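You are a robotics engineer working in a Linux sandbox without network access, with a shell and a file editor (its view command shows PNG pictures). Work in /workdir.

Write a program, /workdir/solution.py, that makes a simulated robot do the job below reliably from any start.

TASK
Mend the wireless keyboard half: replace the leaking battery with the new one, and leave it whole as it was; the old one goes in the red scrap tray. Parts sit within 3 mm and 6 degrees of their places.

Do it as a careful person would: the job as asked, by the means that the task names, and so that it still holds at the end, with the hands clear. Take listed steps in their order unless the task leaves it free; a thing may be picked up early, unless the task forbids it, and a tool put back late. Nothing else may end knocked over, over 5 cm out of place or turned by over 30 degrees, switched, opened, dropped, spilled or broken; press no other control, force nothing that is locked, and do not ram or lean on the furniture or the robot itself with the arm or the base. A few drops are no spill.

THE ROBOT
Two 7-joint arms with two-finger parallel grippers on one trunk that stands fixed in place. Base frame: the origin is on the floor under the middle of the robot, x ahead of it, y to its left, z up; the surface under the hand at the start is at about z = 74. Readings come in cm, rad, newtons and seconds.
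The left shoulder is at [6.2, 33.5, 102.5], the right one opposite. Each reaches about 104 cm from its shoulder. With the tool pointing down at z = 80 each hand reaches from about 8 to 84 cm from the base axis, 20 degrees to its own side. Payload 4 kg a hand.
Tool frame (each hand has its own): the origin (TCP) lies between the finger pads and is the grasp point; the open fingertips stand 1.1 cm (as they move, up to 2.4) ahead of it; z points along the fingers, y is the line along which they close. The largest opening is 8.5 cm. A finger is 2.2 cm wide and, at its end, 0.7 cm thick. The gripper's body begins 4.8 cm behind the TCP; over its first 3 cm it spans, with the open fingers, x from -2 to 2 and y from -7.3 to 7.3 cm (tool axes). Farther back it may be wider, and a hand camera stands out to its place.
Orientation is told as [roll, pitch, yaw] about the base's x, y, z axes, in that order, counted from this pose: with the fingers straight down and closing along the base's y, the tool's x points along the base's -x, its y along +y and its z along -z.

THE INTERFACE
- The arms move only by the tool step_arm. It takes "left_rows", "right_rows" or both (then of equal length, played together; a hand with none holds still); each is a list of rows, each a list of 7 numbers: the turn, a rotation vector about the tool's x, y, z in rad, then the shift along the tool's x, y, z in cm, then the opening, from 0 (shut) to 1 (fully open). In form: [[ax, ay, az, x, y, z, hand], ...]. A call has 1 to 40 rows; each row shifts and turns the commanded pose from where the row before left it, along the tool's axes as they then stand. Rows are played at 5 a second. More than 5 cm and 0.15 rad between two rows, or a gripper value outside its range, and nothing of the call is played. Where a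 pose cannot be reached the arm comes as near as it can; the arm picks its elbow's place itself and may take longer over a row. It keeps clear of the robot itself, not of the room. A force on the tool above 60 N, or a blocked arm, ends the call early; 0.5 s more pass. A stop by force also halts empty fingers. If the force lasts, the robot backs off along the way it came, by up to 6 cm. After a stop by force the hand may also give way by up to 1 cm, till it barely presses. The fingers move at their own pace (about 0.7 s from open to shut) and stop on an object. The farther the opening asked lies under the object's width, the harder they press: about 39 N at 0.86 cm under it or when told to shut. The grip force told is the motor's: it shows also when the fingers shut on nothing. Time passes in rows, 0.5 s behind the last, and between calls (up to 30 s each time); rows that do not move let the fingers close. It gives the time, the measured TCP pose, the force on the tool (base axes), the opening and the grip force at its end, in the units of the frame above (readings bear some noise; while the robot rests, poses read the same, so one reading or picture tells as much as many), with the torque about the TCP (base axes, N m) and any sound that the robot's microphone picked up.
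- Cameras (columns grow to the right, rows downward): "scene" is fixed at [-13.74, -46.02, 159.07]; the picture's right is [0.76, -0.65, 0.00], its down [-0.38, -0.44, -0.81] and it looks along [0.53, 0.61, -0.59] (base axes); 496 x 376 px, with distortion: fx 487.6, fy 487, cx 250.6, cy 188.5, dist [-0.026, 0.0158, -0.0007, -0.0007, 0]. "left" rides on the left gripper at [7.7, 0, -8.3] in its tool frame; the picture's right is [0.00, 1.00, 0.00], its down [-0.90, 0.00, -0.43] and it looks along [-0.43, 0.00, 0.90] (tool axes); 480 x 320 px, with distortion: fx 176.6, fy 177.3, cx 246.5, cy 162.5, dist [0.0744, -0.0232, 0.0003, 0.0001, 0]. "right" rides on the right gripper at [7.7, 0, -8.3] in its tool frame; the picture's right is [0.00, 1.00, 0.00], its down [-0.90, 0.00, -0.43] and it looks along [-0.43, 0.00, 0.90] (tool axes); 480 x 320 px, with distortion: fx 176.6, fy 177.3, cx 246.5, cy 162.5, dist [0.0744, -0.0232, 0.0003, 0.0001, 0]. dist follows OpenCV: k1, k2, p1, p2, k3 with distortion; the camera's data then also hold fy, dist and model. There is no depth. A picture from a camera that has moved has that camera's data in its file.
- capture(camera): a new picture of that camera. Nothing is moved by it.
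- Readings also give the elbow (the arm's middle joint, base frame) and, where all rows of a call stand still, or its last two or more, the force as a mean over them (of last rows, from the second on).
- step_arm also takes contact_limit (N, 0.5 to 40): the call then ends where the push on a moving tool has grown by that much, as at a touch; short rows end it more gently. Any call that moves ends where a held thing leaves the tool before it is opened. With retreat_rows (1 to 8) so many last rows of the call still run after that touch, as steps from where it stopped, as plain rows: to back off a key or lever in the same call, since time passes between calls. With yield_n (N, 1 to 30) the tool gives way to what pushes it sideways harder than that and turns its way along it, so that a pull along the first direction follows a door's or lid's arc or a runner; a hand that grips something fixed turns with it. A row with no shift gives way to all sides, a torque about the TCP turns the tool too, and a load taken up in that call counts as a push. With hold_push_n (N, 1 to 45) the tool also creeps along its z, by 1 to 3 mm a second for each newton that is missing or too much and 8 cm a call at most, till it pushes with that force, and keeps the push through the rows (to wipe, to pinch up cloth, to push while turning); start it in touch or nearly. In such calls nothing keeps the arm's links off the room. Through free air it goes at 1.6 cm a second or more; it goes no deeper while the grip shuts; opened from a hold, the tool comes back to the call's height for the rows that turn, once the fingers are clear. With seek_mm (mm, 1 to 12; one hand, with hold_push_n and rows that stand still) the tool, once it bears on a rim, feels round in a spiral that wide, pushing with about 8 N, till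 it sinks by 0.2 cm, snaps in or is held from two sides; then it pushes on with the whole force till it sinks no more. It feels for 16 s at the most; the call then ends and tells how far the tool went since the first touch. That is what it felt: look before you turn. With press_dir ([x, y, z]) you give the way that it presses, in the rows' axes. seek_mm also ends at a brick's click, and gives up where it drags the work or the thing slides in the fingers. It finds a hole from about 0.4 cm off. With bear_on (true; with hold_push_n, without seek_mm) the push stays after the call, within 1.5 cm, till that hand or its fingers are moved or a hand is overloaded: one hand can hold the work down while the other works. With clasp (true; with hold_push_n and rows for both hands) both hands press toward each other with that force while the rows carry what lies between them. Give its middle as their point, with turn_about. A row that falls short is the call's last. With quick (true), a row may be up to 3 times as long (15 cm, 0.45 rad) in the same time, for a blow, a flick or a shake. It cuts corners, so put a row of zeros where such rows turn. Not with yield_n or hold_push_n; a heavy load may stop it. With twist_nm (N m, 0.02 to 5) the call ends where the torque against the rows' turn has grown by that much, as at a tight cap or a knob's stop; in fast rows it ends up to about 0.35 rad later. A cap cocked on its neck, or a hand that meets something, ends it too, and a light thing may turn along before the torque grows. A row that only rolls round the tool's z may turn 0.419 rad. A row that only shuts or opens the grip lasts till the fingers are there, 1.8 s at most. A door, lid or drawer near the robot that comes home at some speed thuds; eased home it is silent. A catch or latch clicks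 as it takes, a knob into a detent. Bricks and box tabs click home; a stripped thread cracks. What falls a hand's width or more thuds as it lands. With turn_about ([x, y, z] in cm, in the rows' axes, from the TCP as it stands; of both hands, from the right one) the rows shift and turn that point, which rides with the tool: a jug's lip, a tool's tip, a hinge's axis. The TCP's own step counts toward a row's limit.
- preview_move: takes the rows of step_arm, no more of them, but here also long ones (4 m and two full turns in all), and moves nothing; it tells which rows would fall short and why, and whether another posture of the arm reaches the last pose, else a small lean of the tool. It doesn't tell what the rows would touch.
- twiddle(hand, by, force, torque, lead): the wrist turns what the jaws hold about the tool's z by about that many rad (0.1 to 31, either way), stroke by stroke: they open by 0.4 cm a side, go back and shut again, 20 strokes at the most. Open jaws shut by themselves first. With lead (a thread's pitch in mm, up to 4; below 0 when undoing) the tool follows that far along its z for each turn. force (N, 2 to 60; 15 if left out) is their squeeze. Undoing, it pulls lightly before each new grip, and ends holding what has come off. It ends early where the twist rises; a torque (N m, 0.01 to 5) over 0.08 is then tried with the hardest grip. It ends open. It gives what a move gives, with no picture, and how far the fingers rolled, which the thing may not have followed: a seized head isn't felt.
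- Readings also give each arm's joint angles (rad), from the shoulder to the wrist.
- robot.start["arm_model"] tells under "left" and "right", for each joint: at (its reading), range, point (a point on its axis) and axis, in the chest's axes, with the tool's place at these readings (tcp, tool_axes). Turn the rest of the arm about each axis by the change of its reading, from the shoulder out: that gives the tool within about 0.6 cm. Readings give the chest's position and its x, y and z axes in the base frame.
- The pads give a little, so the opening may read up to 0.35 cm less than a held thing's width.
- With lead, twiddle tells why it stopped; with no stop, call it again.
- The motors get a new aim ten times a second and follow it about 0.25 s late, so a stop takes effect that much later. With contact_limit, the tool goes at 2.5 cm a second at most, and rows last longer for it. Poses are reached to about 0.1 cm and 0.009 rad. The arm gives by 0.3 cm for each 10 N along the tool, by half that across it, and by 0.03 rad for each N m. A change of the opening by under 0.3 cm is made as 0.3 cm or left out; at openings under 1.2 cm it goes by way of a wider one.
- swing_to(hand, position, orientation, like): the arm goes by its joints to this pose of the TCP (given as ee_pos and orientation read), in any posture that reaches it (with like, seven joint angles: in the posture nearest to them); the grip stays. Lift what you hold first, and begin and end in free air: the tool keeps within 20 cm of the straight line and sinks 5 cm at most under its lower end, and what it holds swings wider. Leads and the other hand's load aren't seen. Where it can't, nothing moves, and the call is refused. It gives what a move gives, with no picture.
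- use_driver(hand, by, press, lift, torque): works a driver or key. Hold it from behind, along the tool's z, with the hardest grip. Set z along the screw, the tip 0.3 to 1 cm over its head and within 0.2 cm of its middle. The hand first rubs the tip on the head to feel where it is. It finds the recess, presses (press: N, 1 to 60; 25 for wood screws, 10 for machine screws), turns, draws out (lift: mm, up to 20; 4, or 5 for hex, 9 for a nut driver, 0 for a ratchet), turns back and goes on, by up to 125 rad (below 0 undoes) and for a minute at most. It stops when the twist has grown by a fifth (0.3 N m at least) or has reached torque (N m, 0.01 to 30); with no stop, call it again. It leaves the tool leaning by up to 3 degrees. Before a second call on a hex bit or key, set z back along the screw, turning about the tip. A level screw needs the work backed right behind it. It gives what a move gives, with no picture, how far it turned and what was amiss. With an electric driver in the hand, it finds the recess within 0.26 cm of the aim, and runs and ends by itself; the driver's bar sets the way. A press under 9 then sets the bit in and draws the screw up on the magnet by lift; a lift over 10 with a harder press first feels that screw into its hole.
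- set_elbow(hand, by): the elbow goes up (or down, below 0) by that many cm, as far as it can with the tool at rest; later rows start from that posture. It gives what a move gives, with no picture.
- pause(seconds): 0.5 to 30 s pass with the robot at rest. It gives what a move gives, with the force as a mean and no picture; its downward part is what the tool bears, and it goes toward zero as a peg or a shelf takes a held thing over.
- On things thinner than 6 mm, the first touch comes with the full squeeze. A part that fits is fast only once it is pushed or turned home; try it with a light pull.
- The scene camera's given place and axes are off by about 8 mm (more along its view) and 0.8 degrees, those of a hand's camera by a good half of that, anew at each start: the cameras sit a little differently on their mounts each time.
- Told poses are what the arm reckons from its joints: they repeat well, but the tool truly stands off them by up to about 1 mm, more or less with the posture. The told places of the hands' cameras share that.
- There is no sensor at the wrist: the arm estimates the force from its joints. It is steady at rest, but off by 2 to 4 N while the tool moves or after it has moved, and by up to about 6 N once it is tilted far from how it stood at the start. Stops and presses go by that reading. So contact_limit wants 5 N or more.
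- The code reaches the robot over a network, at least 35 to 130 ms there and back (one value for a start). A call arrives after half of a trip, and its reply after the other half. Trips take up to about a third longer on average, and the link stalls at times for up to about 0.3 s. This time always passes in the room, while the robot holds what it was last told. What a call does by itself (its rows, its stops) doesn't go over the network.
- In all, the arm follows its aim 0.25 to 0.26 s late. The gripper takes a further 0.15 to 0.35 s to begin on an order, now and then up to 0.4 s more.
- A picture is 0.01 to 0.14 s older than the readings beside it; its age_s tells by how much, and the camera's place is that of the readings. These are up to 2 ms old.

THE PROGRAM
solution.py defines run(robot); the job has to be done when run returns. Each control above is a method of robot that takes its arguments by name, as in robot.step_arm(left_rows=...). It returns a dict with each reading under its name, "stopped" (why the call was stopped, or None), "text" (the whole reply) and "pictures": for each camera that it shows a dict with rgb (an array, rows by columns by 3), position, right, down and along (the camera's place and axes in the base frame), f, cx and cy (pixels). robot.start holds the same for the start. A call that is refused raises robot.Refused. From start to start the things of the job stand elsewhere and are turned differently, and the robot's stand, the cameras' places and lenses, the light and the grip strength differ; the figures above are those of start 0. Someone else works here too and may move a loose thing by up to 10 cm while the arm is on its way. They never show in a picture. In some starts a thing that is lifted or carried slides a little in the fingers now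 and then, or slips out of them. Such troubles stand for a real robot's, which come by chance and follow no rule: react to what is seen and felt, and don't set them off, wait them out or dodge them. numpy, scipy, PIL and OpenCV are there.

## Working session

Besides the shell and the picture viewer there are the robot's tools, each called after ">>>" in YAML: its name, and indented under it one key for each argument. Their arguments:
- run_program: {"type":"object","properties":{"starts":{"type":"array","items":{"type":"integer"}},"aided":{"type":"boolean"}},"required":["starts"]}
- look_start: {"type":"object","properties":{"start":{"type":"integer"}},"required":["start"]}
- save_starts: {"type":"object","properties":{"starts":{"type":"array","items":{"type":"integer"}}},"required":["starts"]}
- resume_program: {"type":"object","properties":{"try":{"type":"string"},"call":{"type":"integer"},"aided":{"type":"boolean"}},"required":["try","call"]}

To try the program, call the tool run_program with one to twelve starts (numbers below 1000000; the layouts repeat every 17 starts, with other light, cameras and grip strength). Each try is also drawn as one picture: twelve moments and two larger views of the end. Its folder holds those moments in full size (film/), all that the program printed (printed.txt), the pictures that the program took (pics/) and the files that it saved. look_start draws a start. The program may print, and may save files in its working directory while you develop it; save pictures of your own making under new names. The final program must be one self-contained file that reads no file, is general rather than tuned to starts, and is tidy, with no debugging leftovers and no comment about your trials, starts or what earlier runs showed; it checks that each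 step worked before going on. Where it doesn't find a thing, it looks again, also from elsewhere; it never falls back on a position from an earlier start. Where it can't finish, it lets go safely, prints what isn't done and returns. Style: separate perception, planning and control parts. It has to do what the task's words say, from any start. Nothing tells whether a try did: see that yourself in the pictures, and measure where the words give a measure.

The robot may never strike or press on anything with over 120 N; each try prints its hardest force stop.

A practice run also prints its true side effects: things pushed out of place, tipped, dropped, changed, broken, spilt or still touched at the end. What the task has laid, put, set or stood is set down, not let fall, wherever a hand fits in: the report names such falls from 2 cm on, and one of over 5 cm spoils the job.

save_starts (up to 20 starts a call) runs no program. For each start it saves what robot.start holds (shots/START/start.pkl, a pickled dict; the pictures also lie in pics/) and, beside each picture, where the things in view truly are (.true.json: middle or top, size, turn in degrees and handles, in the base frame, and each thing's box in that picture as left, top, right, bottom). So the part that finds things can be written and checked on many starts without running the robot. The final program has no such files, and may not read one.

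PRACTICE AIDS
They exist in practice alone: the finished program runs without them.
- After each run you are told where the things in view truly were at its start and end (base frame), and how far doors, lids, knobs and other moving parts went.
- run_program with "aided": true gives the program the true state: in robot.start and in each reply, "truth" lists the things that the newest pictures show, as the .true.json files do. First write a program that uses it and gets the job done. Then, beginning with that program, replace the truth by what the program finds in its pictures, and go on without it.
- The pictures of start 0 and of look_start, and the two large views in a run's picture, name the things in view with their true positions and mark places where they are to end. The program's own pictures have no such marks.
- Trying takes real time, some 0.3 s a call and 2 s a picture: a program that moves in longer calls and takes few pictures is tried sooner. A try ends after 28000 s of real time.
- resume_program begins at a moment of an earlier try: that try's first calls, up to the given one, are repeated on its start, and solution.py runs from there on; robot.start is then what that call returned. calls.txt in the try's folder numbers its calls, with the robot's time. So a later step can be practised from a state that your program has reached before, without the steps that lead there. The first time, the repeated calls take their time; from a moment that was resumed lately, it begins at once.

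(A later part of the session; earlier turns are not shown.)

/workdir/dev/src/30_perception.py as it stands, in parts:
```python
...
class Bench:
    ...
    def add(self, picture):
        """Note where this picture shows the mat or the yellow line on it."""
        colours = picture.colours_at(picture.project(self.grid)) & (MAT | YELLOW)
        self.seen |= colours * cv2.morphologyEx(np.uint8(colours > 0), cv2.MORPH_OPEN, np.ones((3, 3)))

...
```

```bash
cd /workdir && sed -n 278,308p dev/src/30_perception.py; cat dev/src/40_planning.py
```

```text
        rays = sight + side * outward
        length = norm(rays, axis=1)
        usable &= first_hit(picture.eye, rays / length[:, None], solids)[0] > length - 0.15
    return shape.edges[usable]


def fit_edges(picture, shape, place, expected, freedom, solids):
    """Refine a pose to a fraction of a pixel; freedom tells how far it may be from the expected one.

    Returns the pose and how many edge samples bear it out.
    """
    edges = visible_edges(picture, shape, place, solids)
    if len(edges) < 8:
        return place, 0
    nudges = pose(1e-3 * np.eye(6)[:, :3], 1e-3 * np.eye(6)[:, 3:])
    for radius in (6, 4, 2, 1.5) if shape is KEYBOARD else (3, 2, 1.5):
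        found, normal, trust = match_edges(picture, edges, place, radius)

        def misses(candidate):
            apart = ((picture.project(apply(candidate, edges[:, :3])) - found) * normal).sum(axis=1)
            return np.r_[apart, 0.4 * offset(expected, candidate) / freedom]

        for _ in range(4):
            miss = misses(place)
            slope = np.array([misses(place @ nudge) - miss for nudge in nudges]).T / 1e-3
            weight = np.r_[trust / (1 + (miss[:-6] / (0.25 * radius)) ** 2), np.ones(6)]
            change = -np.linalg.solve(slope.T @ (slope * weight[:, None]), slope.T @ (miss * weight))
            place = place @ pose(change[:3], change[3:])
    return place, weight[:-6].sum()


# =============================================================================
# Planning
# =============================================================================

ELBOW_SWIVEL = 0.55      # the elbow leans this far to the right, away from the wall
WALL_MARGIN = 1.0
THING_MARGIN = 0.1
PARKING_MARGIN = 1.1     # of bare mat round the corners of a part that is set aside
FINGER_GAP = 0.65        # between each pad and a part before the fingers shut
NARROW_GAP = 0.3         # the same where there is little room
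SKEWS = (0.15, 0.3, 0.45)
LEANS = np.radians([0, 12, -12, 24, -24, 35, -35, 45, -45, 55, -55])


class Chain:
    """The kinematics of one arm."""

    def __init__(self, start, hand):
        model = start["arm_model"][hand]
        chest = pose(start["chest position"])
        chest[:3, :3] = np.transpose(start["chest axes"])
        tool = pose(model["tcp"])
        tool[:3, :3] = np.transpose(model["tool_axes"])
        self.tool = chest @ tool
        self.at, self.limits = np.array(model["at"]), np.array(model["range"])
        self.limits[5, 0] = 0.15     # a wrist that straightens flings the forearm round
        self.points, self.axes = apply(chest, model["point"]), model["axis"] @ chest[:3, :3].T
        self.shoulder = self.points[1]
        self.wrist = apply(inv(self.tool), self.points[5])
        self.length = norm(self.points[3] - self.points[1]) + norm(self.points[5] - self.points[3])

    def forward(self, joints):
        """The tool's pose, and a point on and the axis of each joint."""
        turns = pose(turn=self.axes * (joints - self.at)[:, None])
        turns[:, :3, 3] = self.points - np.einsum("nij,nj->ni", turns[:, :3, :3], self.points)
        links = np.array(list(itertools.accumulate(turns, np.matmul)))
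        return (links[-1] @ self.tool, np.einsum("nij,nj->ni", links[:, :3, :3], self.points) + links[:, :3, 3],
                np.einsum("nij,nj->ni", links[:, :3, :3], self.axes))

    def stretch(self, tool):
        """From the shoulder to the wrist."""
        return apply(tool, self.wrist) - self.shoulder

    def posture(self, tool, seed):
        """Joint angles for a tool pose with the elbow leaning away from the wall, or None."""
        stretch = self.stretch(tool)
        if norm(stretch) > self.length:
            return None
        right = np.cross(stretch, UP)
        normal = Rotation.from_rotvec(ELBOW_SWIVEL * stretch / norm(stretch)).apply(right / norm(right))
        joints = np.array(seed, float)
        for _ in range(60):
            reached, points, axes = self.forward(joints)
            miss = np.r_[(tool - reached)[:3, 3] / 30, reached[:3, :3] @ offset(reached, tool)[3:],
                         (points[1] - points[3]) @ normal / 30]
            if joints[1] < -0.05:
                joints[:3] = joints[0] + np.pi, -joints[1], joints[2] + np.pi
                continue
            if norm(miss) < 2e-3:
                if wrapped(joints[5]) < 0:
                    joints[4:] = joints[4] + np.pi, -joints[5], joints[6] + np.pi
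                return wrapped(joints)
            slope = np.c_[np.cross(axes, reached[:3, 3] - points) / 30, axes,
                          np.cross(axes, points[3] - points) @ normal / 30 * (np.arange(7) < 3)].T
            change = np.linalg.solve(slope.T @ slope + 1e-4 * np.eye(7), slope.T @ miss)
            joints += change * min(1, 0.4 / abs(change).max())
            joints[3] = max(joints[3], 0.2)
        return None

    def bearing(self, point):
        return np.arctan2(point[1] - self.shoulder[1], point[0] - self.shoulder[0])

    def facing(self, joints, goal):
        """This posture, turned about the first joint till the hand lies in the direction of a pose."""
        turn = self.bearing(goal[:3, 3]) - self.bearing(self.forward(joints)[0][:3, 3])
        return np.r_[joints[0] + turn * self.axes[0, 2], joints[1:]]

    def elbow_astray(self, joints):
        """Whether the elbow leans toward the wall."""
        elbow, wrist = self.forward(joints)[1][[3, 5]] - self.shoulder
        return elbow @ np.cross(wrist, UP) < 0

    def leeway(self, joints):
        """The least angle by which any joint stays inside its range."""
        return min((joints - self.limits[:, 0]).min(), (self.limits[:, 1] - joints).min())


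class Grasp(NamedTuple):
    hold: np.ndarray         # the tool's pose in the part's axes
    span: float
    stance: np.ndarray       # the part's pose when this grasp has set it down at the origin
    lean: float              # of the tool in that stance
    gap: float = FINGER_GAP
    skew: float = 0.0        # a grasp that comes askew is good only for sliding the part on the mat

    @property
    def closing_axis(self):
        return np.argmax(abs(self.hold[:3, 1]))

    @property
    def across(self):
        """Whether the fingers are at the long sides, the only way that fits the keyboard."""
        return self.closing_axis == 0

    @property
    def opening(self):
        return min(self.span + 2 * self.gap + 3.2 * abs(self.skew), FULL_OPENING) if self.span else 0.0


def grasp_at(span, height, quarter, lean, shift=0.0, stance=np.eye(4)):
    """Fingertips that come down to a height over the table, leaning about the line they close along."""
    tips = pose((shift, 0, height + PAD_HALF_WIDTH * abs(np.sin(lean))), (0, lean, 0))
    hold = inv(stance) @ yawed(quarter * np.pi / 2) @ tips @ pose(fingertip(span) * UP) @ FINGERS_DOWN
    return Grasp(hold, span, stance, abs(lean))


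def grasps(part):
    """Grasps at the middle of an upright part, the least leaning first."""
    return [grasp_at(part.size[1 - quarter % 2], part.grip, quarter, lean, np.clip(-2 * lean, -0.7, 0.7))
            for lean in LEANS for quarter in range(4)]


def skewed_grasps(part, skew):
    """Grasps with the hand turned either way, for where it cannot come at a part squarely."""
    return [grasp._replace(hold=yawed(turn) @ grasp.hold, skew=turn) for grasp in grasps(part) for turn in (-skew, skew)]


@functools.cache
def makeshift_grasps(part):
    """Grasps all over a part, for setting it down on any of its faces, each with its firmness from 0 to 1."""
    body, found = block_points(part.boxes[0], 0.2), []
    sides = part.on_edge * np.array([(0, 1, 0), (0, -1, 0), (1, 0, 0), (-1, 0, 0)])
    for turn in ((0, 0, 0), *sides, (0, np.pi, 0)):
        corners = part.corners(part.turned(turn))
        stance, size = raised(part.turned(turn), -corners[:, 2].min()), np.ptp(corners, axis=0).round(2)
        for quarter, lean, share, height in itertools.product(range(4), LEANS, np.linspace(-0.6, 0.6, 13),
                                                              np.arange(0.35, size[2] - 0.5, max(0.6, size[2] / 7))):
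            grasp = grasp_at(size[1 - quarter % 2], height, quarter, lean, share * size[quarter % 2], stance)
            x, _, z = apply(inv(grasp.hold), body).T
            depth = fingertip(grasp.span) - z
            padded = (abs(x) < PAD_HALF_WIDTH) & (depth > 0)
            if padded.any() and depth[abs(x) < 2].max() < 4.3 and lowest(stance @ grasp.hold, grasp.span) > 0.3:
                found.append((grasp, min(depth[padded].max(), np.ptp(x[padded]) / 2, 1)))
    return [(grasp, firmness) for grasp, firmness in found if firmness > 0.17 and grasp.closing_axis < 2]


def lowest(tool, width):
    return apply(tool, hand_points(width, np.inf))[:, 2].min()


def clear_of(tool, top):
    """The pose straight over this one at which the empty hand passes over things of that height."""
    return raised(tool, top + 2.9 - lowest(tool, 0.0))


def ranked_grasps(part, place, turn_up):
    """Makeshift grasps for a part at this pose over the table; if it is to be turned up, those that do most for that first."""
    def cost(grasp, firmness):
        tool = place @ grasp.hold
        spare = FULL_OPENING - grasp.span
        return (tilt(tool @ FINGERS_DOWN) ** 2 + grasp.lean ** 2 + abs(tool[2, 1]) - 2 * firmness + 0.3 / spare
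                + 0.1 * norm(apply(grasp.hold, fingertip(grasp.span) * UP)[:2]) + 0.05 * part.corners(grasp.stance)[:, 2].max()
                + 3 * turn_up * tilt(grasp.stance))

    usable = [entry for entry in makeshift_grasps(part)
              if tilt(entry[0].stance) < tilt(place) + np.pi / 4 and lowest(place @ entry[0].hold, entry[0].span) > 0.15]
    return [grasp for grasp, _ in sorted(usable, key=lambda entry: cost(*entry))]


def backed_off(part, tool, grasp, by):
    """The tool's pose with the fingers drawn up off a part that lies between them."""
    way = UP - tool[2, 1] * tool[:3, 1]
    way /= norm(way)
    overlap = (part.corners(tool @ inv(grasp.hold)) @ way).max() - (apply(tool, hand_points(grasp.span, np.inf)) @ way).min()
    return pose((overlap + by) * way) @ tool


def hand_room(bench, tool, width):
    """Distance of the hand and the wrist from the wall and the leaflets."""
    return bench.room(apply(tool, hand_points(width, np.inf))).min()


def drawn_out(bench, tool):
    """This pose, shifted a little from the wall and the leaflets toward the open mat."""
    way = (bench.over(0.35, 0) - tool[:3, 3]) * (1, 1, 0)
    return pose(3 * way / norm(way)) @ tool


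def resting_pose(bench, chain, tool):
    """Where the idle hand waits: swung outward about its shoulder as far as there is room."""
    outward = np.sign(chain.shoulder[1])
    for angle in (0.9, 0.7, 0.5, 0.3):
        swung = pose(chain.shoulder, outward * angle * UP) @ pose(-chain.shoulder) @ tool
        if hand_room(bench, swung, FULL_OPENING) > 6:
            return swung
    return tool


class Planner:
    """Chooses views, grasps, places and routes for the working arm."""

    def __init__(self, world, arm):
        self.world, self.arm, self.chain = world, arm, arm.chain
        self.balked = []         # poses at which the hand failed to grip

    def finger_room(self, tool, widths, part):
        """Distance of the hand from the table and from all things but this part."""
        points = apply(tool, np.vstack([hand_points(width, 0.6) for width in widths]))
        return self.world.gap(points[points[:, 2] < self.world.bench.level + 8], part).min(initial=np.inf)

    def reaches(self, tool, leeway=0.3):
        if norm(self.chain.stretch(tool)) > self.chain.length - 3 * leeway:
            return False
        joints = self.chain.posture(tool, self.arm.joints)
        return joints is not None and self.chain.leeway(joints) > leeway

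    def allows(self, part, place, grasp, slack=0.0):
        """Whether the hand can hold a part so at this place, open there and rise from there."""
        tool = place @ grasp.hold
        over = clear_of(tool, max(self.world.top(part), part.corners(place)[:, 2].max()))
        return (hand_room(self.world.bench, tool, grasp.opening) > WALL_MARGIN - slack
                and self.finger_room(tool, (grasp.span + 0.3, grasp.opening), part) > THING_MARGIN - slack
                and all(self.reaches(each, 0.3 - slack / 3) for each in (tool, over)))

    def has_balked(self, tool):
        return any(near(tool, other @ yawed(turn), 0.6, 0.3) for other in self.balked for turn in (0, np.pi))

    def hover(self, tool, part=None, grasp=None):
        """The pose straight over this one at which the hand, with the part that it holds, passes over everything."""
        if part is None:
            return clear_of(tool, self.world.top(None))
        low = min(lowest(tool, grasp.span), part.corners(tool @ inv(grasp.hold))[:, 2].min())
        return raised(tool, self.world.top(part) + 0.9 - low)

    def posture(self, tool):
        joints = self.chain.posture(tool, self.arm.joints)
        if joints is None:
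            raise Barred("a pose is out of reach")
        return joints

    def roll_to(self, goal):
        return abs(self.posture(goal)[6] - self.arm.joints[6])

    def leg(self, start, goal):
        """Poses along a straight line, turned as the joints would turn them between its ends."""
        first, last = self.posture(start), self.posture(goal)
        count = int(max(norm((goal - start)[:3, 3]) / 3, abs(last - first).sum() / 0.14)) + 2
        poses = np.array([self.chain.forward(joints)[0] for joints in np.linspace(first, last, count)])
        poses[:, :3, 3] = np.linspace(start[:3, 3], goal[:3, 3], count)
        return [*poses[1:-1], goal]

    def passable(self, poses):
        """Whether the arm can follow these poses and keep off the wall and the leaflets."""
        room = [hand_room(self.world.bench, tool, self.arm.width) for tool in [self.arm.aim] + poses]
        return (min(room) > min(room[0], room[-1], 2 * WALL_MARGIN) - 0.2
                and all(self.reaches(tool, leeway=0.1) for tool in poses))

    def route(self, goal):
        """Poses from the hand to a goal; it steps away from wall and leaflets where it needs room to turn."""
        bench, start = self.world.bench, self.arm.aim

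        def in_the_open(tool):
            spot = np.minimum(apply(inv(bench.frame), tool[:3, 3]), (bench.depth - 6, -13, np.inf))
            return pose(apply(bench.frame, spot) - tool[:3, 3]) @ tool

        hubs = [self.view(bench.over(0.55, 0), 12, turn) for turn in (0, -1.5, 1.5)]
        hubs = [[]] + [[hub] for hub in hubs if hub is not None]
        for hub, aside in itertools.product(hubs, (False, True)):
            stops = [start] + aside * [in_the_open(start)] + hub + aside * [in_the_open(goal)] + [goal]
            if all(self.reaches(tool, leeway=0.1) for tool in stops[1:]):
                poses = [tool for ends in itertools.pairwise(stops) for tool in self.leg(*ends)]
                if self.passable(poses):
                    return poses
        raise Barred("the hand has no way to where it is needed")

    def view(self, point, height, turn, least_lean=0.0, aside=0.0):
        """A pose from which the hand camera sees a point; turn is from the middle of the wrist's range."""
        for lean in least_lean + np.array([0, 0.2, -0.2, 0.4, -0.4, -0.6, 0.6, -0.8]):
            tool = (pose(point, self.chain.bearing(point) * UP) @ pose(turn=(0, -lean, 0))
                    @ yawed(np.pi + turn) @ pose((2.5, aside, height)) @ FINGERS_DOWN)
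            if hand_room(self.world.bench, tool, FULL_OPENING) > 3 and self.reaches(tool):
                return tool
        return None

    def first_swings(self, along, bend):
        """Postures by which the arm comes out from the wall and to a first view over the bench.

        The shoulder bends no more than this on the way, so that the elbow passes over the robot's head.
        """
        bench, chain, joints = self.world.bench, self.chain, self.arm.joints.copy()
        view = self.view(bench.over(along, 0), 22, -1.5)
        if view is None:
            raise Barred("the bench is out of reach")
        joints[1] = max(joints[1], -bend)
        postures = [chain.facing(joints, view), chain.posture(view, self.arm.joints)]
        if postures[0][1] < 0:
            # The shoulder is bent the other way; it changes over with the upper arm upright.
            upright = np.mean(postures, axis=0)
            upright[[1, 4, 5]] = 0, 0, np.pi - upright[3]
            postures.insert(1, chain.facing(upright, view))
        sweep = np.linspace(postures[:-1], postures[1:], 15).reshape(-1, 7)
        if min(hand_room(bench, chain.forward(joints)[0], FULL_OPENING) for joints in sweep) < 2:
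            raise Barred("the arm has no room over the bench")
        return postures

    def calibration_views(self):
        middle = self.world.places[KEYBOARD][:3, 3]
        views = (self.view(middle, 12.5, turn, lean) for turn, lean in ((-1.6, 0), (-0.5, 0.4), (0.5, 0), (1.6, 0.2)))
        return [view for view in views if view is not None]

    def search_views(self, shape):
        """Poses from which to look for a thing, those near its last place first."""
        bench = self.world.bench
        last = self.world.places[shape][:3, 3] if shape in self.world.places else bench.over(0.5, 0)
        spots = sorted((bench.over(along, 0) for along in (0.3, 0.55, 0.8, 1.05)), key=lambda spot: norm(spot - last))
        views = (self.view(spot, height, turn) for height, turns in ((19, (-1.5, 0.3)), (12, (1.6, -0.8)))
                 for spot in spots for turn in turns)
        return (view for view in views if view is not None)

    def rounds(self, part):
        """Points round which to look for a tumbled part, its last place first, each with views from all sides."""
        bench, last = self.world.bench, self.world.levelled(self.world.places[part])[:3, 3]
        spots = apply(bench.frame, [(x, y, 0) for x in (7, bench.depth - 8) for y in np.linspace(-10, -CELL_WIDTH - 4, 4)])
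        for spot in sorted([last, *spots], key=lambda spot: norm(spot - last)):
            views = (self.view(spot, 10.5, turn, aside=aside) for turn in (-1.5, 1.5) for aside in (8, -8))
            yield spot, [view for view in views if view is not None]

    def berths(self, part, host, grasp):
        """The poses at which a part is rightly in the keyboard or in the tray."""
        if host is KEYBOARD:
            return [self.world.seat(part)] * int(grasp.across)
        if host is TRAY and abs(grasp.stance[2, 2]) > 0.9:
            return [self.world.places[TRAY] @ pose(TRAY_FLOOR * UP, quarter * np.pi / 2 * UP) @ grasp.stance
                    for quarter in range(4)]
        return []

    def berth(self, part, host, grasp, slack=0.0):
        """The berth that this grasp can serve with the least turn, or None."""
        usable = [place for place in self.berths(part, host, grasp) if self.allows(part, place, grasp, slack)]
        return min(usable, key=lambda place: self.roll_to(place @ grasp.hold), default=None)

    def final_grasps(self, part, host):
        """The most upright grasps with which a part can be put into its host."""
        for _, alike in itertools.groupby(grasps(part), key=lambda grasp: grasp.lean):
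            usable = [grasp for grasp in alike if self.berth(part, host, grasp) is not None]
            if usable:
                return usable
        raise Unfinished(f"the hand cannot get the {part.name} to the {host.name}")

    def grasp(self, part, host):
        """How to take a part up, and whether it can go into its host so or needs another grip first."""
        place, bench = self.world.places[part], self.world.bench

        def cost(grasp):
            pads = apply(place @ grasp.hold, [(x, side * (grasp.opening / 2 + y), fingertip(grasp.span))
                                              for side in (-1, 1) for x in (-1, 0, 1) for y in (0, 0.7, 1.4)])
            unseen = np.mean(~bench.bare[bench.cells(pads)]) * (place[2, 3] < bench.level + 0.2)
            return (grasp.lean + 0.1 * (not grasp.across) + unseen + self.has_balked(place @ grasp.hold)
                    + 0.03 * self.roll_to(place @ grasp.hold))

        if part not in self.world.tumbled:
            finals = self.final_grasps(part, host) if host else []
            for candidates in (finals, grasps(part), *(skewed_grasps(part, skew) for skew in SKEWS)):
                if part in self.world.hosts:
                    candidates = [grasp for grasp in candidates if grasp.across and not grasp.skew]
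                usable = [grasp for grasp in candidates if self.allows(part, place, grasp)]
                if usable:
                    best = min(usable, key=cost)
                    return best, any(best is grasp for grasp in finals)
        makeshifts = ranked_grasps(part, raised(place, -bench.level), turn_up=host is not TRAY or tilt(place) < 2.2)
        for gap, slack in ((FINGER_GAP, 0.0), (NARROW_GAP, 0.0), (NARROW_GAP, 0.2), (NARROW_GAP, 0.4)):
            for grasp in (makeshift._replace(gap=gap) for makeshift in makeshifts):
                if self.allows(part, place, grasp, slack) and not self.has_balked(place @ grasp.hold):
                    return grasp, host is TRAY
        raise Setback(f"there is no room to grip the {part.name}")

    def press(self, part):
        """How to set the shut fingers on a part that lies on its seat."""
        for lean in LEANS:
            usable = [grasp for grasp in (grasp_at(0.0, part.size[2], quarter, lean) for quarter in (1, 3))
                      if self.allows(part, self.world.seat(part), grasp)]
            if usable:
                return min(usable, key=lambda grasp: self.roll_to(self.world.seat(part) @ grasp.hold))
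        raise Setback(f"there is no room to press on the {part.name}")

    def spare_room(self, part, places):
        """How much bare mat is left round a part and the fingers beside it at each of these places."""
        bench = self.world.bench
        free = bench.bare
        for shape, place in self.world.places.items():
            reach = np.array(shape.size[:2]) / 2 + (1.0 if shape in PARTS else 0.0)
            under = (abs(apply(inv(self.world.levelled(place)), bench.grid)[..., :2]) < reach).all(axis=-1)
            free &= ~under | (shape is part)
        radius = cv2.distanceTransform(np.uint8(free), cv2.DIST_L2, 5) * bench.PITCH
        corners = part.corners(np.eye(4)) @ places[:, :3, :3].transpose(0, 2, 1) + places[:, None, :3, 3]
        needed = max(norm(part.size[:2]) / 2, part.size[0] / 2 + FINGER_GAP + 1.4)
        return np.minimum(radius[bench.cells(corners.mean(axis=1))] - needed,
                          radius[bench.cells(corners)].min(axis=1) - PARKING_MARGIN)

    def parking(self, part, grasp, host):
        """A free place on the mat from which the part can go on: to its host, or with part or hand more upright."""
        if tilt(grasp.stance) < 0.1:
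            ways_on = [self.final_grasps(part, host), [later for later in grasps(part) if later.lean < grasp.lean]]
        else:
            ways_on = [ranked_grasps(part, grasp.stance, turn_up)[:8] for turn_up in (True, False)]
        for onward in ways_on:
            for place, later in self.parking_options(part, grasp, onward, host):
                if self.allows(part, place, grasp, 0.4) and self.allows(part, place, later, -0.15):
                    return place
        raise Setback(f"there is no free place for the {part.name}")

    def parking_options(self, part, grasp, onward, host):
        """Free places, each with an onward grasp: all of the handiest and ever fewer of the others."""
        bench, now = self.world.bench, self.world.places[part]
        goal = self.world.seat(part) if host is KEYBOARD else self.world.places[host]
        local = np.array([(x, y, 0) for x in np.arange(5, bench.depth - 3.5) for y in np.arange(-CELL_WIDTH - 1, -7)])
        spots = apply(bench.frame, local)
        cost = (norm(spots - now[:3, 3], axis=1) + norm(spots - goal[:3, 3], axis=1)
                + 4 * np.maximum(8 - local[:, 0], 0) + 3 * np.maximum(5 - CELL_WIDTH - local[:, 1], 0))
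        options = []
        for turn in np.radians(np.arange(-150, 181, 30)):
            turned = yawed(lean_and_yaw(now @ inv(grasp.stance))[1] + turn) @ grasp.stance
            spare = self.spare_room(part, pose(spots) @ turned)
            price = cost + 4 * abs(turn) + 8 * np.maximum(1.5 - spare, 0)
            for later in onward:
                stretches = [norm(spots + self.chain.stretch(turned @ each.hold), axis=1) for each in (grasp, later)]
                usable = (spare > 0) & (np.maximum(*stretches) < self.chain.length - 2)
                options += [(price[index], index, turned, later) for index in np.flatnonzero(usable)]
        options.sort(key=lambda option: option[0])
        for rank in np.unique(np.geomspace(1, len(options) + 1, 5000).astype(int))[:-1]:
            _, index, turned, later = options[rank - 1]
            yield pose(spots[index]) @ turned, later
```

```bash
cd /workdir && cat dev/src/50_control.py dev/src/60_job.py | head -c 29000
```

```text
# =============================================================================
# Control
# =============================================================================

TOUCH_FORCE = 6.0
CLICK_FORCE = 32.0       # the hardest push used to click a part home
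COMPLIANCE = np.array([0.015, 0.015, 0.03])   # cm that the arm gives for each newton


class Arm:
    """Moves one arm, works its gripper and takes its pictures."""

    def __init__(self, robot, hand):
        self.robot, self.hand = robot, hand
        self.chain = Chain(robot.start, hand)
        self.gains = white_balance(robot.start["pictures"][hand]["rgb"])
        self.mount = np.eye(4)
        self.opening = FULL_OPENING
        self.load = 0.0          # width of what the fingers hold
        self.clicked = False
        self._note(robot.start)

    def _note(self, reply, aim=None):
        """Take in a reply. Rows count from the commanded pose, so that is averaged over the landings."""
        self.tool = pose(reply[f"{self.hand}_ee_pos"],
                         Rotation.from_euler("xyz", reply[f"{self.hand}_orientation"]).as_rotvec()) @ FINGERS_DOWN
        self.joints = np.array(reply[f"{self.hand}_joint angles"])
        self.width = reply[f"{self.hand}_width"]
        self.force = np.array(reply[f"{self.hand}_ft_force"])
        sounds = " ".join(line for line in reply["text"].splitlines() if "heard" in line)
        if "snap" in sounds or "pop" in sounds:
            self.clicked = sounds.rfind("snap") > sounds.rfind("pop")
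        if aim is None or reply["stopped"] or not near(aim, self.tool, 0.18, 0.02):
            self.aim, self.landings = self.tool, 1
        else:
            self.landings = min(self.landings + 1, 5)
            error = offset(aim, self.tool) / self.landings
            self.aim = aim @ pose(error[:3], error[3:])
        if self.load and (self.width < self.load - 0.7 or "left the tool" in (reply["stopped"] or "")):
            self.load = 0.0
            raise Dropped("a part slipped out of the fingers")
        return reply["stopped"]

    def _order(self, control, aim=None, **arguments):
        try:
            return self._note(control(**arguments), aim)
        except self.robot.Refused as refusal:
            raise Barred(refusal) from None

    def _play(self, poses, **options):
        steps = [offset(before, after) for before, after in zip([self.aim] + poses, poses)]
        options[f"{self.hand}_rows"] = [np.r_[step[3:], step[:3], self.opening / FULL_OPENING].tolist() for step in steps]
        return self._order(self.robot.step_arm, poses[-1], **options)

    def follow(self, poses):
        """Go along a route in short legs, and between them put the elbow back where it has drifted."""
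        for leg in np.array_split(poses, (len(poses) + 5) // 6):
            stopped = self._play(list(leg))
            if stopped:
                raise Barred(stopped)
            self._tend_elbow()

    def _tend_elbow(self):
        here, wanted = self.aim, self.chain.posture(self.tool, self.joints)
        aloft = self.chain.posture(raised(here, 12), self.joints)
        if wanted is None:
            return
        drift = self.chain.forward(wanted)[1][3] - self.chain.forward(self.joints)[1][3]
        if self.chain.elbow_astray(self.joints) and aloft is not None:
            self.rise(12, step=3)
            with contextlib.suppress(Barred):
                self.swing(aloft)
            self.move(here, step=3)
        elif norm(drift) > 3 and abs(drift[2]) > 1:
            self._order(self.robot.set_elbow, here, hand=self.hand, by=float(drift[2]))

    def _line(self, goal, step):
        way = offset(self.aim, goal)
        count = min(int(max(norm(way[:3]) / step, norm(way[3:]) / 0.14)) + 1, 40)
        shares = np.arange(1, count + 1)[:, None] / count
        return list(self.aim @ pose(shares * way[:3], shares * way[3:]))

    def move(self, goal, step=1.0):
        """Go straight to a pose nearby."""
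        self._play(self._line(goal, step))

    def probe(self, goal, step=1.0):
        """Go straight toward a pose nearby till the hand meets something. Returns whether it did.

        The force is only estimated, so a touch counts when it is felt twice at one place.
        """
        touch = None
        for _ in range(6):
            if not self._play(self._line(goal, step), contact_limit=TOUCH_FORCE):
                return False
            if touch is not None and near(touch, self.tool, 0.12, 0.05):
                break
            touch, step = self.tool, min(step, 0.15)
        return True

    def align(self, goal):
        """Go to a pose close by, again and again till the hand lands squarely on it."""
        for _ in range(5):
            if self.probe(goal) or norm((goal - self.tool)[:2, 3]) < 0.03:
                break

    def rise(self, by, step=1.0):
        self.move(raised(self.aim, by), step)

    def swing(self, joints):
        """Go to a posture through free air."""
        goal = self.chain.forward(joints)[0]
        orientation = Rotation.from_matrix((goal @ FINGERS_DOWN)[:3, :3]).as_euler("xyz")
        stopped = self._order(self.robot.swing_to, hand=self.hand, position=goal[:3, 3].tolist(),
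                              orientation=orientation.tolist(), like=joints.tolist())
        if stopped:
            raise Barred(stopped)

    def set_opening(self, width):
        if width != self.opening:
            self.opening = width
            self._play([self.aim] * 3)

    def feel_in(self):
        """Feel round under a light push till the held part sinks into its seat."""
        rows = {f"{self.hand}_rows": [[0.0] * 7] * 3}
        self._order(self.robot.step_arm, **rows, hold_push_n=10, seek_mm=2, press_dir=(-self.tool[2, :3]).tolist())

    def push_home(self, unloaded):
        """Push down a little harder each time till the part clicks; unloaded is the force read in free air."""
        for _ in range(16):
            if self.clicked or (self.force - unloaded)[2] > CLICK_FORCE:
                break
            self.move(raised(self.aim, -0.2))

    def ease_off(self, unloaded):
        """Take nearly all the push off what the hand bears on."""
        load = self.force - unloaded
        if norm(load) > 4:
            self.move(pose(load * (1 - 2 / norm(load)) * COMPLIANCE) @ self.aim)

    def look(self):
        data = self.robot.capture(camera=self.hand)["pictures"][self.hand]
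        fingers = [box + np.float32([[-0.1], [0.1]]) for box in finger_boxes(self.width + 0.2)]
        return Picture(data, self.gains, self.mount, Solid(self.tool, fingers))


# =============================================================================
# The job
# =============================================================================

ATTEMPTS = 14

# What is to be done, the part, and where it goes (None: aside, on the mat).
STEPS = (("take the guard off", GUARD, None),
         ("take the controller board off", BOARD, None),
         ("put the leaking battery in the scrap tray", OLD_BATTERY, TRAY),
         ("put the new battery in", NEW_BATTERY, KEYBOARD),
         ("click the controller board back on", BOARD, KEYBOARD),
         ("click the guard back on", GUARD, KEYBOARD))


class Job:
    """Carries the steps out, checks each and takes it up again after a setback."""

    def __init__(self, robot):
        self.world = World(self.first_look(robot))
        middle = self.world.bench.over(0.55, 0)
        self.arm, self.idle = sorted((Arm(robot, "left"), Arm(robot, "right")),
                                     key=lambda arm: norm(arm.chain.shoulder - middle))
        self.planner = Planner(self.world, self.arm)
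        self.held = None
        self.taken = None        # the grasp as the fingers shut
        self.grasp = None        # the same as last seen, for a part may slide in the fingers
        self.final = False       # whether the present grasp can take the part all the way

    # ---- Looking ------------------------------------------------------------

    @staticmethod
    def first_look(robot):
        """A rough bench from the pictures of the start or, failing that, from new ones."""
        def bench(shots):
            return Bench([Picture(shot, white_balance(shot["rgb"])) for shot in shots], TOLD_LEVEL)

        try:
            return bench(robot.start["pictures"].values())
        except Setback:
            return bench(robot.capture(camera=name)["pictures"][name] for name in ("scene", "left", "right"))

    def get_ready(self):
        """Clear the idle arm away, calibrate the hand camera on the keyboard and survey the bench."""
        self.idle.move(resting_pose(self.world.bench, self.idle.chain, self.idle.tool), step=4)
        self.come_out()
        pictures = self.calibrate_camera()
        for shape in (TRAY, NEW_BATTERY):
            if not any(self.world.locate(picture, shape) for picture in pictures):
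                self.find(shape)

    def come_out(self):
        """Swing the arm out over the bench, by another way if one is barred."""
        for along, bend in itertools.product((0.75, 0.6, 0.9), (0.45, 0.2)):
            with contextlib.suppress(Barred):
                for posture in self.planner.first_swings(along, bend):
                    self.arm.swing(posture)
                return
        raise Unfinished("the arm has no way out over the bench")

    def calibrate_camera(self):
        """Look at the keyboard from several sides and map the bench anew. Returns the pictures."""
        arm, world, pictures = self.arm, self.world, []
        for _ in range(3):
            sightings = {}
            self.find(KEYBOARD)
            sightings[self.picture] = world.places[KEYBOARD]
            for view in self.planner.calibration_views():
                if self.sees_from(view, KEYBOARD):
                    sightings[self.picture] = world.places[KEYBOARD]
            pictures += sightings
            with contextlib.suppress(Setback):
                arm.mount, keyboard = calibrate(list(sightings), list(sightings.values()))
                break
        else:
            raise Unfinished("the hand camera could not be calibrated")
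        for picture in pictures:
            picture.mount = arm.mount
        world.bench = Bench(pictures, keyboard[2, 3])
        world.record(KEYBOARD, world.levelled(keyboard))
        return pictures

    def sees(self, shape):
        """Take a picture, find a thing in it and check on the others."""
        self.picture = self.arm.look()
        if self.held:
            self.measure_hold()
        found = shape is None or self.world.locate(self.picture, shape)
        self.world.review(self.picture, shape, self.held)
        return found

    def sees_from(self, view, shape):
        """The same from another pose, or from as near to it as the hand gets."""
        with contextlib.suppress(Barred):
            self.travel(view)
        return self.sees(shape)

    def find(self, shape):
        """Look for a thing from here, then from other places."""
        if self.sees(shape):
            return
        if shape not in self.world.tumbled:
            if any(self.sees_from(view, shape) for view in self.planner.search_views(shape)):
                return
        if shape not in PARTS or shape not in self.world.places:
            raise Unfinished(f"the {shape.name} is nowhere to be seen")
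        self.find_tumbled(shape)

    def find_tumbled(self, part):
        """Look from all sides for a part that may lie anyhow."""
        self.world.tumbled.add(part)
        for middle, views in self.planner.rounds(part):
            pictures = []
            for view in views:
                self.sees_from(view, None)
                pictures.append(self.picture)
            if len(pictures) > 1 and self.world.locate_tumbled(pictures, part, middle):
                return
        raise Unfinished(f"the {part.name} is nowhere to be seen")

    def glance(self, shape):
        """Take a last look at a thing. One that glare has washed out counts as unmoved."""
        last = self.world.places[shape]
        gone = not self.sees(shape) and self.world.gone(self.picture, shape)
        if gone or not near(last, self.world.places[shape], 0.5, 0.15):
            raise Setback(f"the {shape.name} has moved")

    def measure_hold(self):
        """See how the held part sits in the fingers now."""
        part, tool = self.held, self.arm.tool
        place = follow_held(self.picture, part, tool @ inv(self.grasp.hold), tool @ inv(self.taken.hold),
                            self.grasp.closing_axis, self.world.solids(part))
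        if place is not None and part not in self.world.tumbled:
            self.grasp = self.grasp._replace(hold=inv(place) @ tool)
        self.world.places[part] = tool @ inv(self.grasp.hold)

    # ---- Handling -----------------------------------------------------------

    def travel(self, goal):
        """Rise clear of the things on the bench, then go to a pose that is clear of them too."""
        def lack(tool):
            return max((self.planner.hover(tool, self.held, self.grasp) - tool)[2, 3], 0)

        if near(self.arm.aim, goal, 0.2, 0.02):
            return
        if lack(self.arm.tool) > 0.25:
            self.arm.rise(lack(self.arm.tool))
        self.arm.follow([raised(tool, lack(tool)) for tool in self.planner.route(goal)])

    def approach(self, part, host):
        """Bring the open hand over a part. Returns the grasp, and whether it can take the part to its host."""
        world, planner = self.world, self.planner
        for _ in range(5):
            grasp, final = planner.grasp(part, host)
            last = world.places[part]
            over = planner.hover(last @ grasp.hold)
            self.travel(over)
            self.arm.set_opening(grasp.opening)
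            self.find(world.hosts.get(part, part))
            if near(last, world.places[part], 0.8, 0.1) and planner.allows(part, world.places[part], grasp, slack=0.4):
                self.travel(over)
                return grasp, final
        raise Setback(f"the {part.name} does not stay where it is seen")

    def grip(self, part, grasp):
        """Lower the fingers round a part, with a last look on the way, and shut them. Returns whether they have it."""
        arm, world = self.arm, self.world
        if arm.probe(backed_off(part, world.places[part] @ grasp.hold, grasp, 0.5)):
            return False
        self.glance(world.hosts.get(part, part))
        goal = world.places[part] @ grasp.hold
        if arm.probe(goal, step=0.3) and not near(arm.tool, goal, 0.25, 0.1):
            return False
        arm.set_opening(0.0)
        if grasp.skew:
            arm.probe(drawn_out(world.bench, arm.tool), step=0.3)
            return False
        return abs(arm.width - grasp.span) < 0.45

    def pick(self, part, host):
        """Grip a part and lift it clear."""
        arm, world, planner = self.arm, self.world, self.planner
        grasp, final = self.approach(part, host)
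        if not self.grip(part, grasp):
            planner.balked.append(world.places[part] @ grasp.hold)
            if arm.width < grasp.span / 2:
                world.hosts.pop(part, None)
            arm.set_opening(grasp.opening)
            raise Setback(f"the fingers could not get hold of the {part.name}")
        self.held, self.final, arm.load = part, final, arm.width
        self.grasp = self.taken = grasp._replace(hold=inv(world.places[part]) @ arm.tool)
        world.hosts.pop(part, None)
        arm.rise(max((planner.hover(arm.tool, part, self.grasp) - arm.tool)[2, 3], 1.0), step=0.5)
        self.sees(None)

    def carry(self, host):
        """Bring the held part over its berth or, where this grasp cannot serve that, over free mat.

        Returns the place, the thing that it lies in, and the grasp to reckon with there.
        """
        part, world, planner = self.held, self.world, self.planner
        for _ in range(5):
            place = planner.berth(part, host, self.grasp, slack=0.4) if self.final else None
            under, grasp = (None, self.taken) if place is None else (host, self.grasp)
            if under is None:
                place = planner.parking(part, grasp, host or KEYBOARD)
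            over = planner.hover(place @ grasp.hold, part, self.grasp)
            self.travel(over)
            self.find(under)
            if under is None and planner.spare_room(part, place[None])[0] > -0.5:
                return place, None, self.taken
            for berth in planner.berths(part, under, self.grasp):
                if near(berth, place, 0.6, 0.1):
                    self.travel(over)
                    return berth, under, self.grasp
        raise Setback(f"the place for the {part.name} does not stay where it is seen")

    def put(self, host):
        """Set the held part down by touch and let go of it."""
        part, arm = self.held, self.arm
        place, under, grasp = self.carry(host)
        arm.clicked = self.final = False     # if this fails, the part is set aside and gripped anew
        if arm.probe(raised(place, 0.8 if under is KEYBOARD else 1.3) @ grasp.hold, step=0.4):
            self.sees(None)
            raise Setback(f"the {part.name} met something on its way down")
        unloaded = arm.force
        if under is KEYBOARD:
            place = self.insert(unloaded)
        else:
            arm.probe(raised(place, -1.0) @ grasp.hold, step=0.12)
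        arm.ease_off(unloaded)
        self.let_go(place)

    def insert(self, unloaded):
        """Lower the held part from just over its seat into it, feeling for the way if it catches."""
        part, arm, world = self.held, self.arm, self.world

        def misfit():
            self.glance(KEYBOARD)
            apart = offset(world.seat(part), world.places[part])
            if norm(apart[:2]) > 0.5:
                raise Setback(f"the {part.name} is not over its seat")
            return apart

        misfit()
        for by_feel in (False, False, False, True, True):
            arm.align(raised(world.seat(part), 0.6) @ self.grasp.hold)
            arm.probe(raised(world.seat(part), -0.5) @ self.grasp.hold, step=0.1)
            if by_feel:
                arm.feel_in()
                arm.ease_off(unloaded)
            if arm.clicked:
                break
            # The hand's height is the finer measure, unless the part has sagged in the fingers.
            seen, felt = misfit()[2], (arm.tool @ inv(self.taken.hold))[2, 3] - world.bench.level - part.seat
            if (min(seen, felt) if by_feel else felt) < 0.17 + 0.13 * part.clicks:
                break
        else:
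            raise Setback(f"the {part.name} did not go into its seat")
        if part.clicks:
            arm.push_home(unloaded)
        return world.seat(part)

    def let_go(self, place):
        part, self.held, self.arm.load = self.held, None, 0.0
        self.world.places[part] = place
        self.arm.set_opening(self.grasp.opening)
        self.arm.move(backed_off(part, self.arm.aim, self.grasp, 0.8))

    def press(self, part):
        """Click a part that lies on its seat home with the shut fingers."""
        arm = self.arm
        hold = self.planner.press(part).hold
        self.travel(self.planner.hover(self.world.seat(part) @ hold))
        self.find(KEYBOARD)
        goal = self.world.seat(part) @ hold
        self.travel(self.planner.hover(goal))
        arm.set_opening(0.0)
        unloaded = arm.force
        if arm.probe(raised(goal, -0.5), step=0.15) and near(arm.tool, goal, 0.35, 0.1):
            arm.push_home(unloaded)
        arm.rise(2.5)
        arm.set_opening(part.size[0] + 2 * FINGER_GAP)

    def arrived(self, part, host):
        """Look whether a part that has left the hand is where it belongs, and fast if it has to click."""
        world = self.world
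        if part in world.tumbled:
            self.find_tumbled(part)
        else:
            self.find(part)
        if host and not world.locate(self.picture, host):
            self.find(host)
        if not (world.lies_in(part, host) or world.lies_in(part, None) or part in world.tumbled):
            self.find_tumbled(part)
        if not world.lies_in(part, host):
            return False
        if host is KEYBOARD and part.clicks and not self.arm.clicked:
            self.press(part)
            return self.arm.clicked and self.arrived(part, host)
        if host:
            world.hosts[part] = host
        return True

    def bring(self, part, host):
        """Get a part into its host, or aside, whatever happens to it on the way."""
        trouble, self.grasp = None, None
        for _ in range(ATTEMPTS):
            try:
                if not self.held:
                    if self.grasp and self.arrived(part, host):
                        return
                    self.pick(part, host)
                self.put(host)
                trouble = f"the {part.name} did not end in its place"
            except Dropped as drop:
                trouble = drop
                self.note_drop()
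            except Setback as setback:
                trouble = setback
        raise Unfinished(trouble)

    def note_drop(self):
        """Take a part that has slipped out to lie anyhow under the hand, and rise to see it."""
        part, self.held = self.held, None
        self.world.tumbled.add(part)
        self.world.places[part] = self.world.levelled(self.arm.tool @ inv(self.grasp.hold))
        self.arm.clicked = False
        self.arm.rise(3)

    def withdraw(self):
        """Set down whatever is still held and take the hand away."""
        arm, level, self.final = self.arm, self.world.bench.level, False
        with contextlib.suppress(Setback, Unfinished):
            if arm.load:
                self.put(None)
        with contextlib.suppress(Setback):
            if arm.load:
                arm.probe(raised(arm.tool, level - arm.tool[2, 3]), step=0.2)
                self.let_go(arm.tool @ inv(self.grasp.hold))
        with contextlib.suppress(Setback):
            arm.rise(max(level + 16 - arm.tool[2, 3], 0), step=2)


def run(robot):
    job, remaining = None, list(STEPS)
    try:
        job = Job(robot)
        job.get_ready()
        while remaining:
            job.bring(*remaining[0][1:])
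            remaining.pop(0)
        print("The battery is replaced and the keyboard is whole.")
    except (Setback, Unfinished, robot.Refused) as reason:
        print(f"Stopped: {reason}. Not done: {'; '.join(step[0] for step in remaining)}.")
    if job:
        job.withdraw()
```

```bash
cd /workdir && cat dev/src/*.py > /tmp/all.py && awk 'length>120 {print FILENAME": "FNR": "length}' dev/src/*.py; python3 - <<'E'
import ast,re,collections
src=open('/tmp/all.py').read()
t=ast.parse(src)
words=collections.Counter(re.findall(r'[A-Za-z_][A-Za-z_0-9]*',src))
names=set()
for n in ast.walk(t):
    if isinstance(n,(ast.FunctionDef,ast.ClassDef)): names.add(n.name)
    if isinstance(n,ast.Name) and isinstance(n.ctx,ast.Store): names.add(n.id)
    if isinstance(n,ast.Attribute) and isinstance(n.ctx,ast.Store): names.add(n.attr)
    if isinstance(n,(ast.Import,ast.ImportFrom)):
        for a in n.names: names.add(a.asname or a.name)
print('once:',[n for n in names if words[n]<2])
# unused locals/args
for f in ast.walk(t):
    if isinstance(f,ast.FunctionDef):
        loads={n.id for n in ast.walk(f) if isinstance(n,ast.Name) and isinstance(n.ctx,ast.Load)}
        stores={n.id for n in ast.walk(f) if isinstance(n,ast.Name) and isinstance(n.ctx,ast.Store)}|{a.arg for a in f.args.args}
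        u=stores-loads-{'_','self'}
        if u: print(f.name,u)
E
python3 -c "import pyflakes" 2>&1; python3 -c "import pycodestyle" 2>&1
```

```text
dev/src/30_perception.py: 323: 126
dev/src/30_perception.py: 498: 121
dev/src/40_planning.py: 125: 121
dev/src/40_planning.py: 157: 127
dev/src/40_planning.py: 162: 127
dev/src/40_planning.py: 166: 121
dev/src/40_planning.py: 174: 125
dev/src/40_planning.py: 323: 123
dev/src/50_control.py: 52: 122
once: ['run']
carry {'world'}
Traceback (most recent call last):
  File "<string>", line 1, in <module>
    import pyflakes
ModuleNotFoundError: No module named 'pyflakes'
Traceback (most recent call last):
  File "<string>", line 1, in <module>
    import pycodestyle
ModuleNotFoundError: No module named 'pycodestyle'
```

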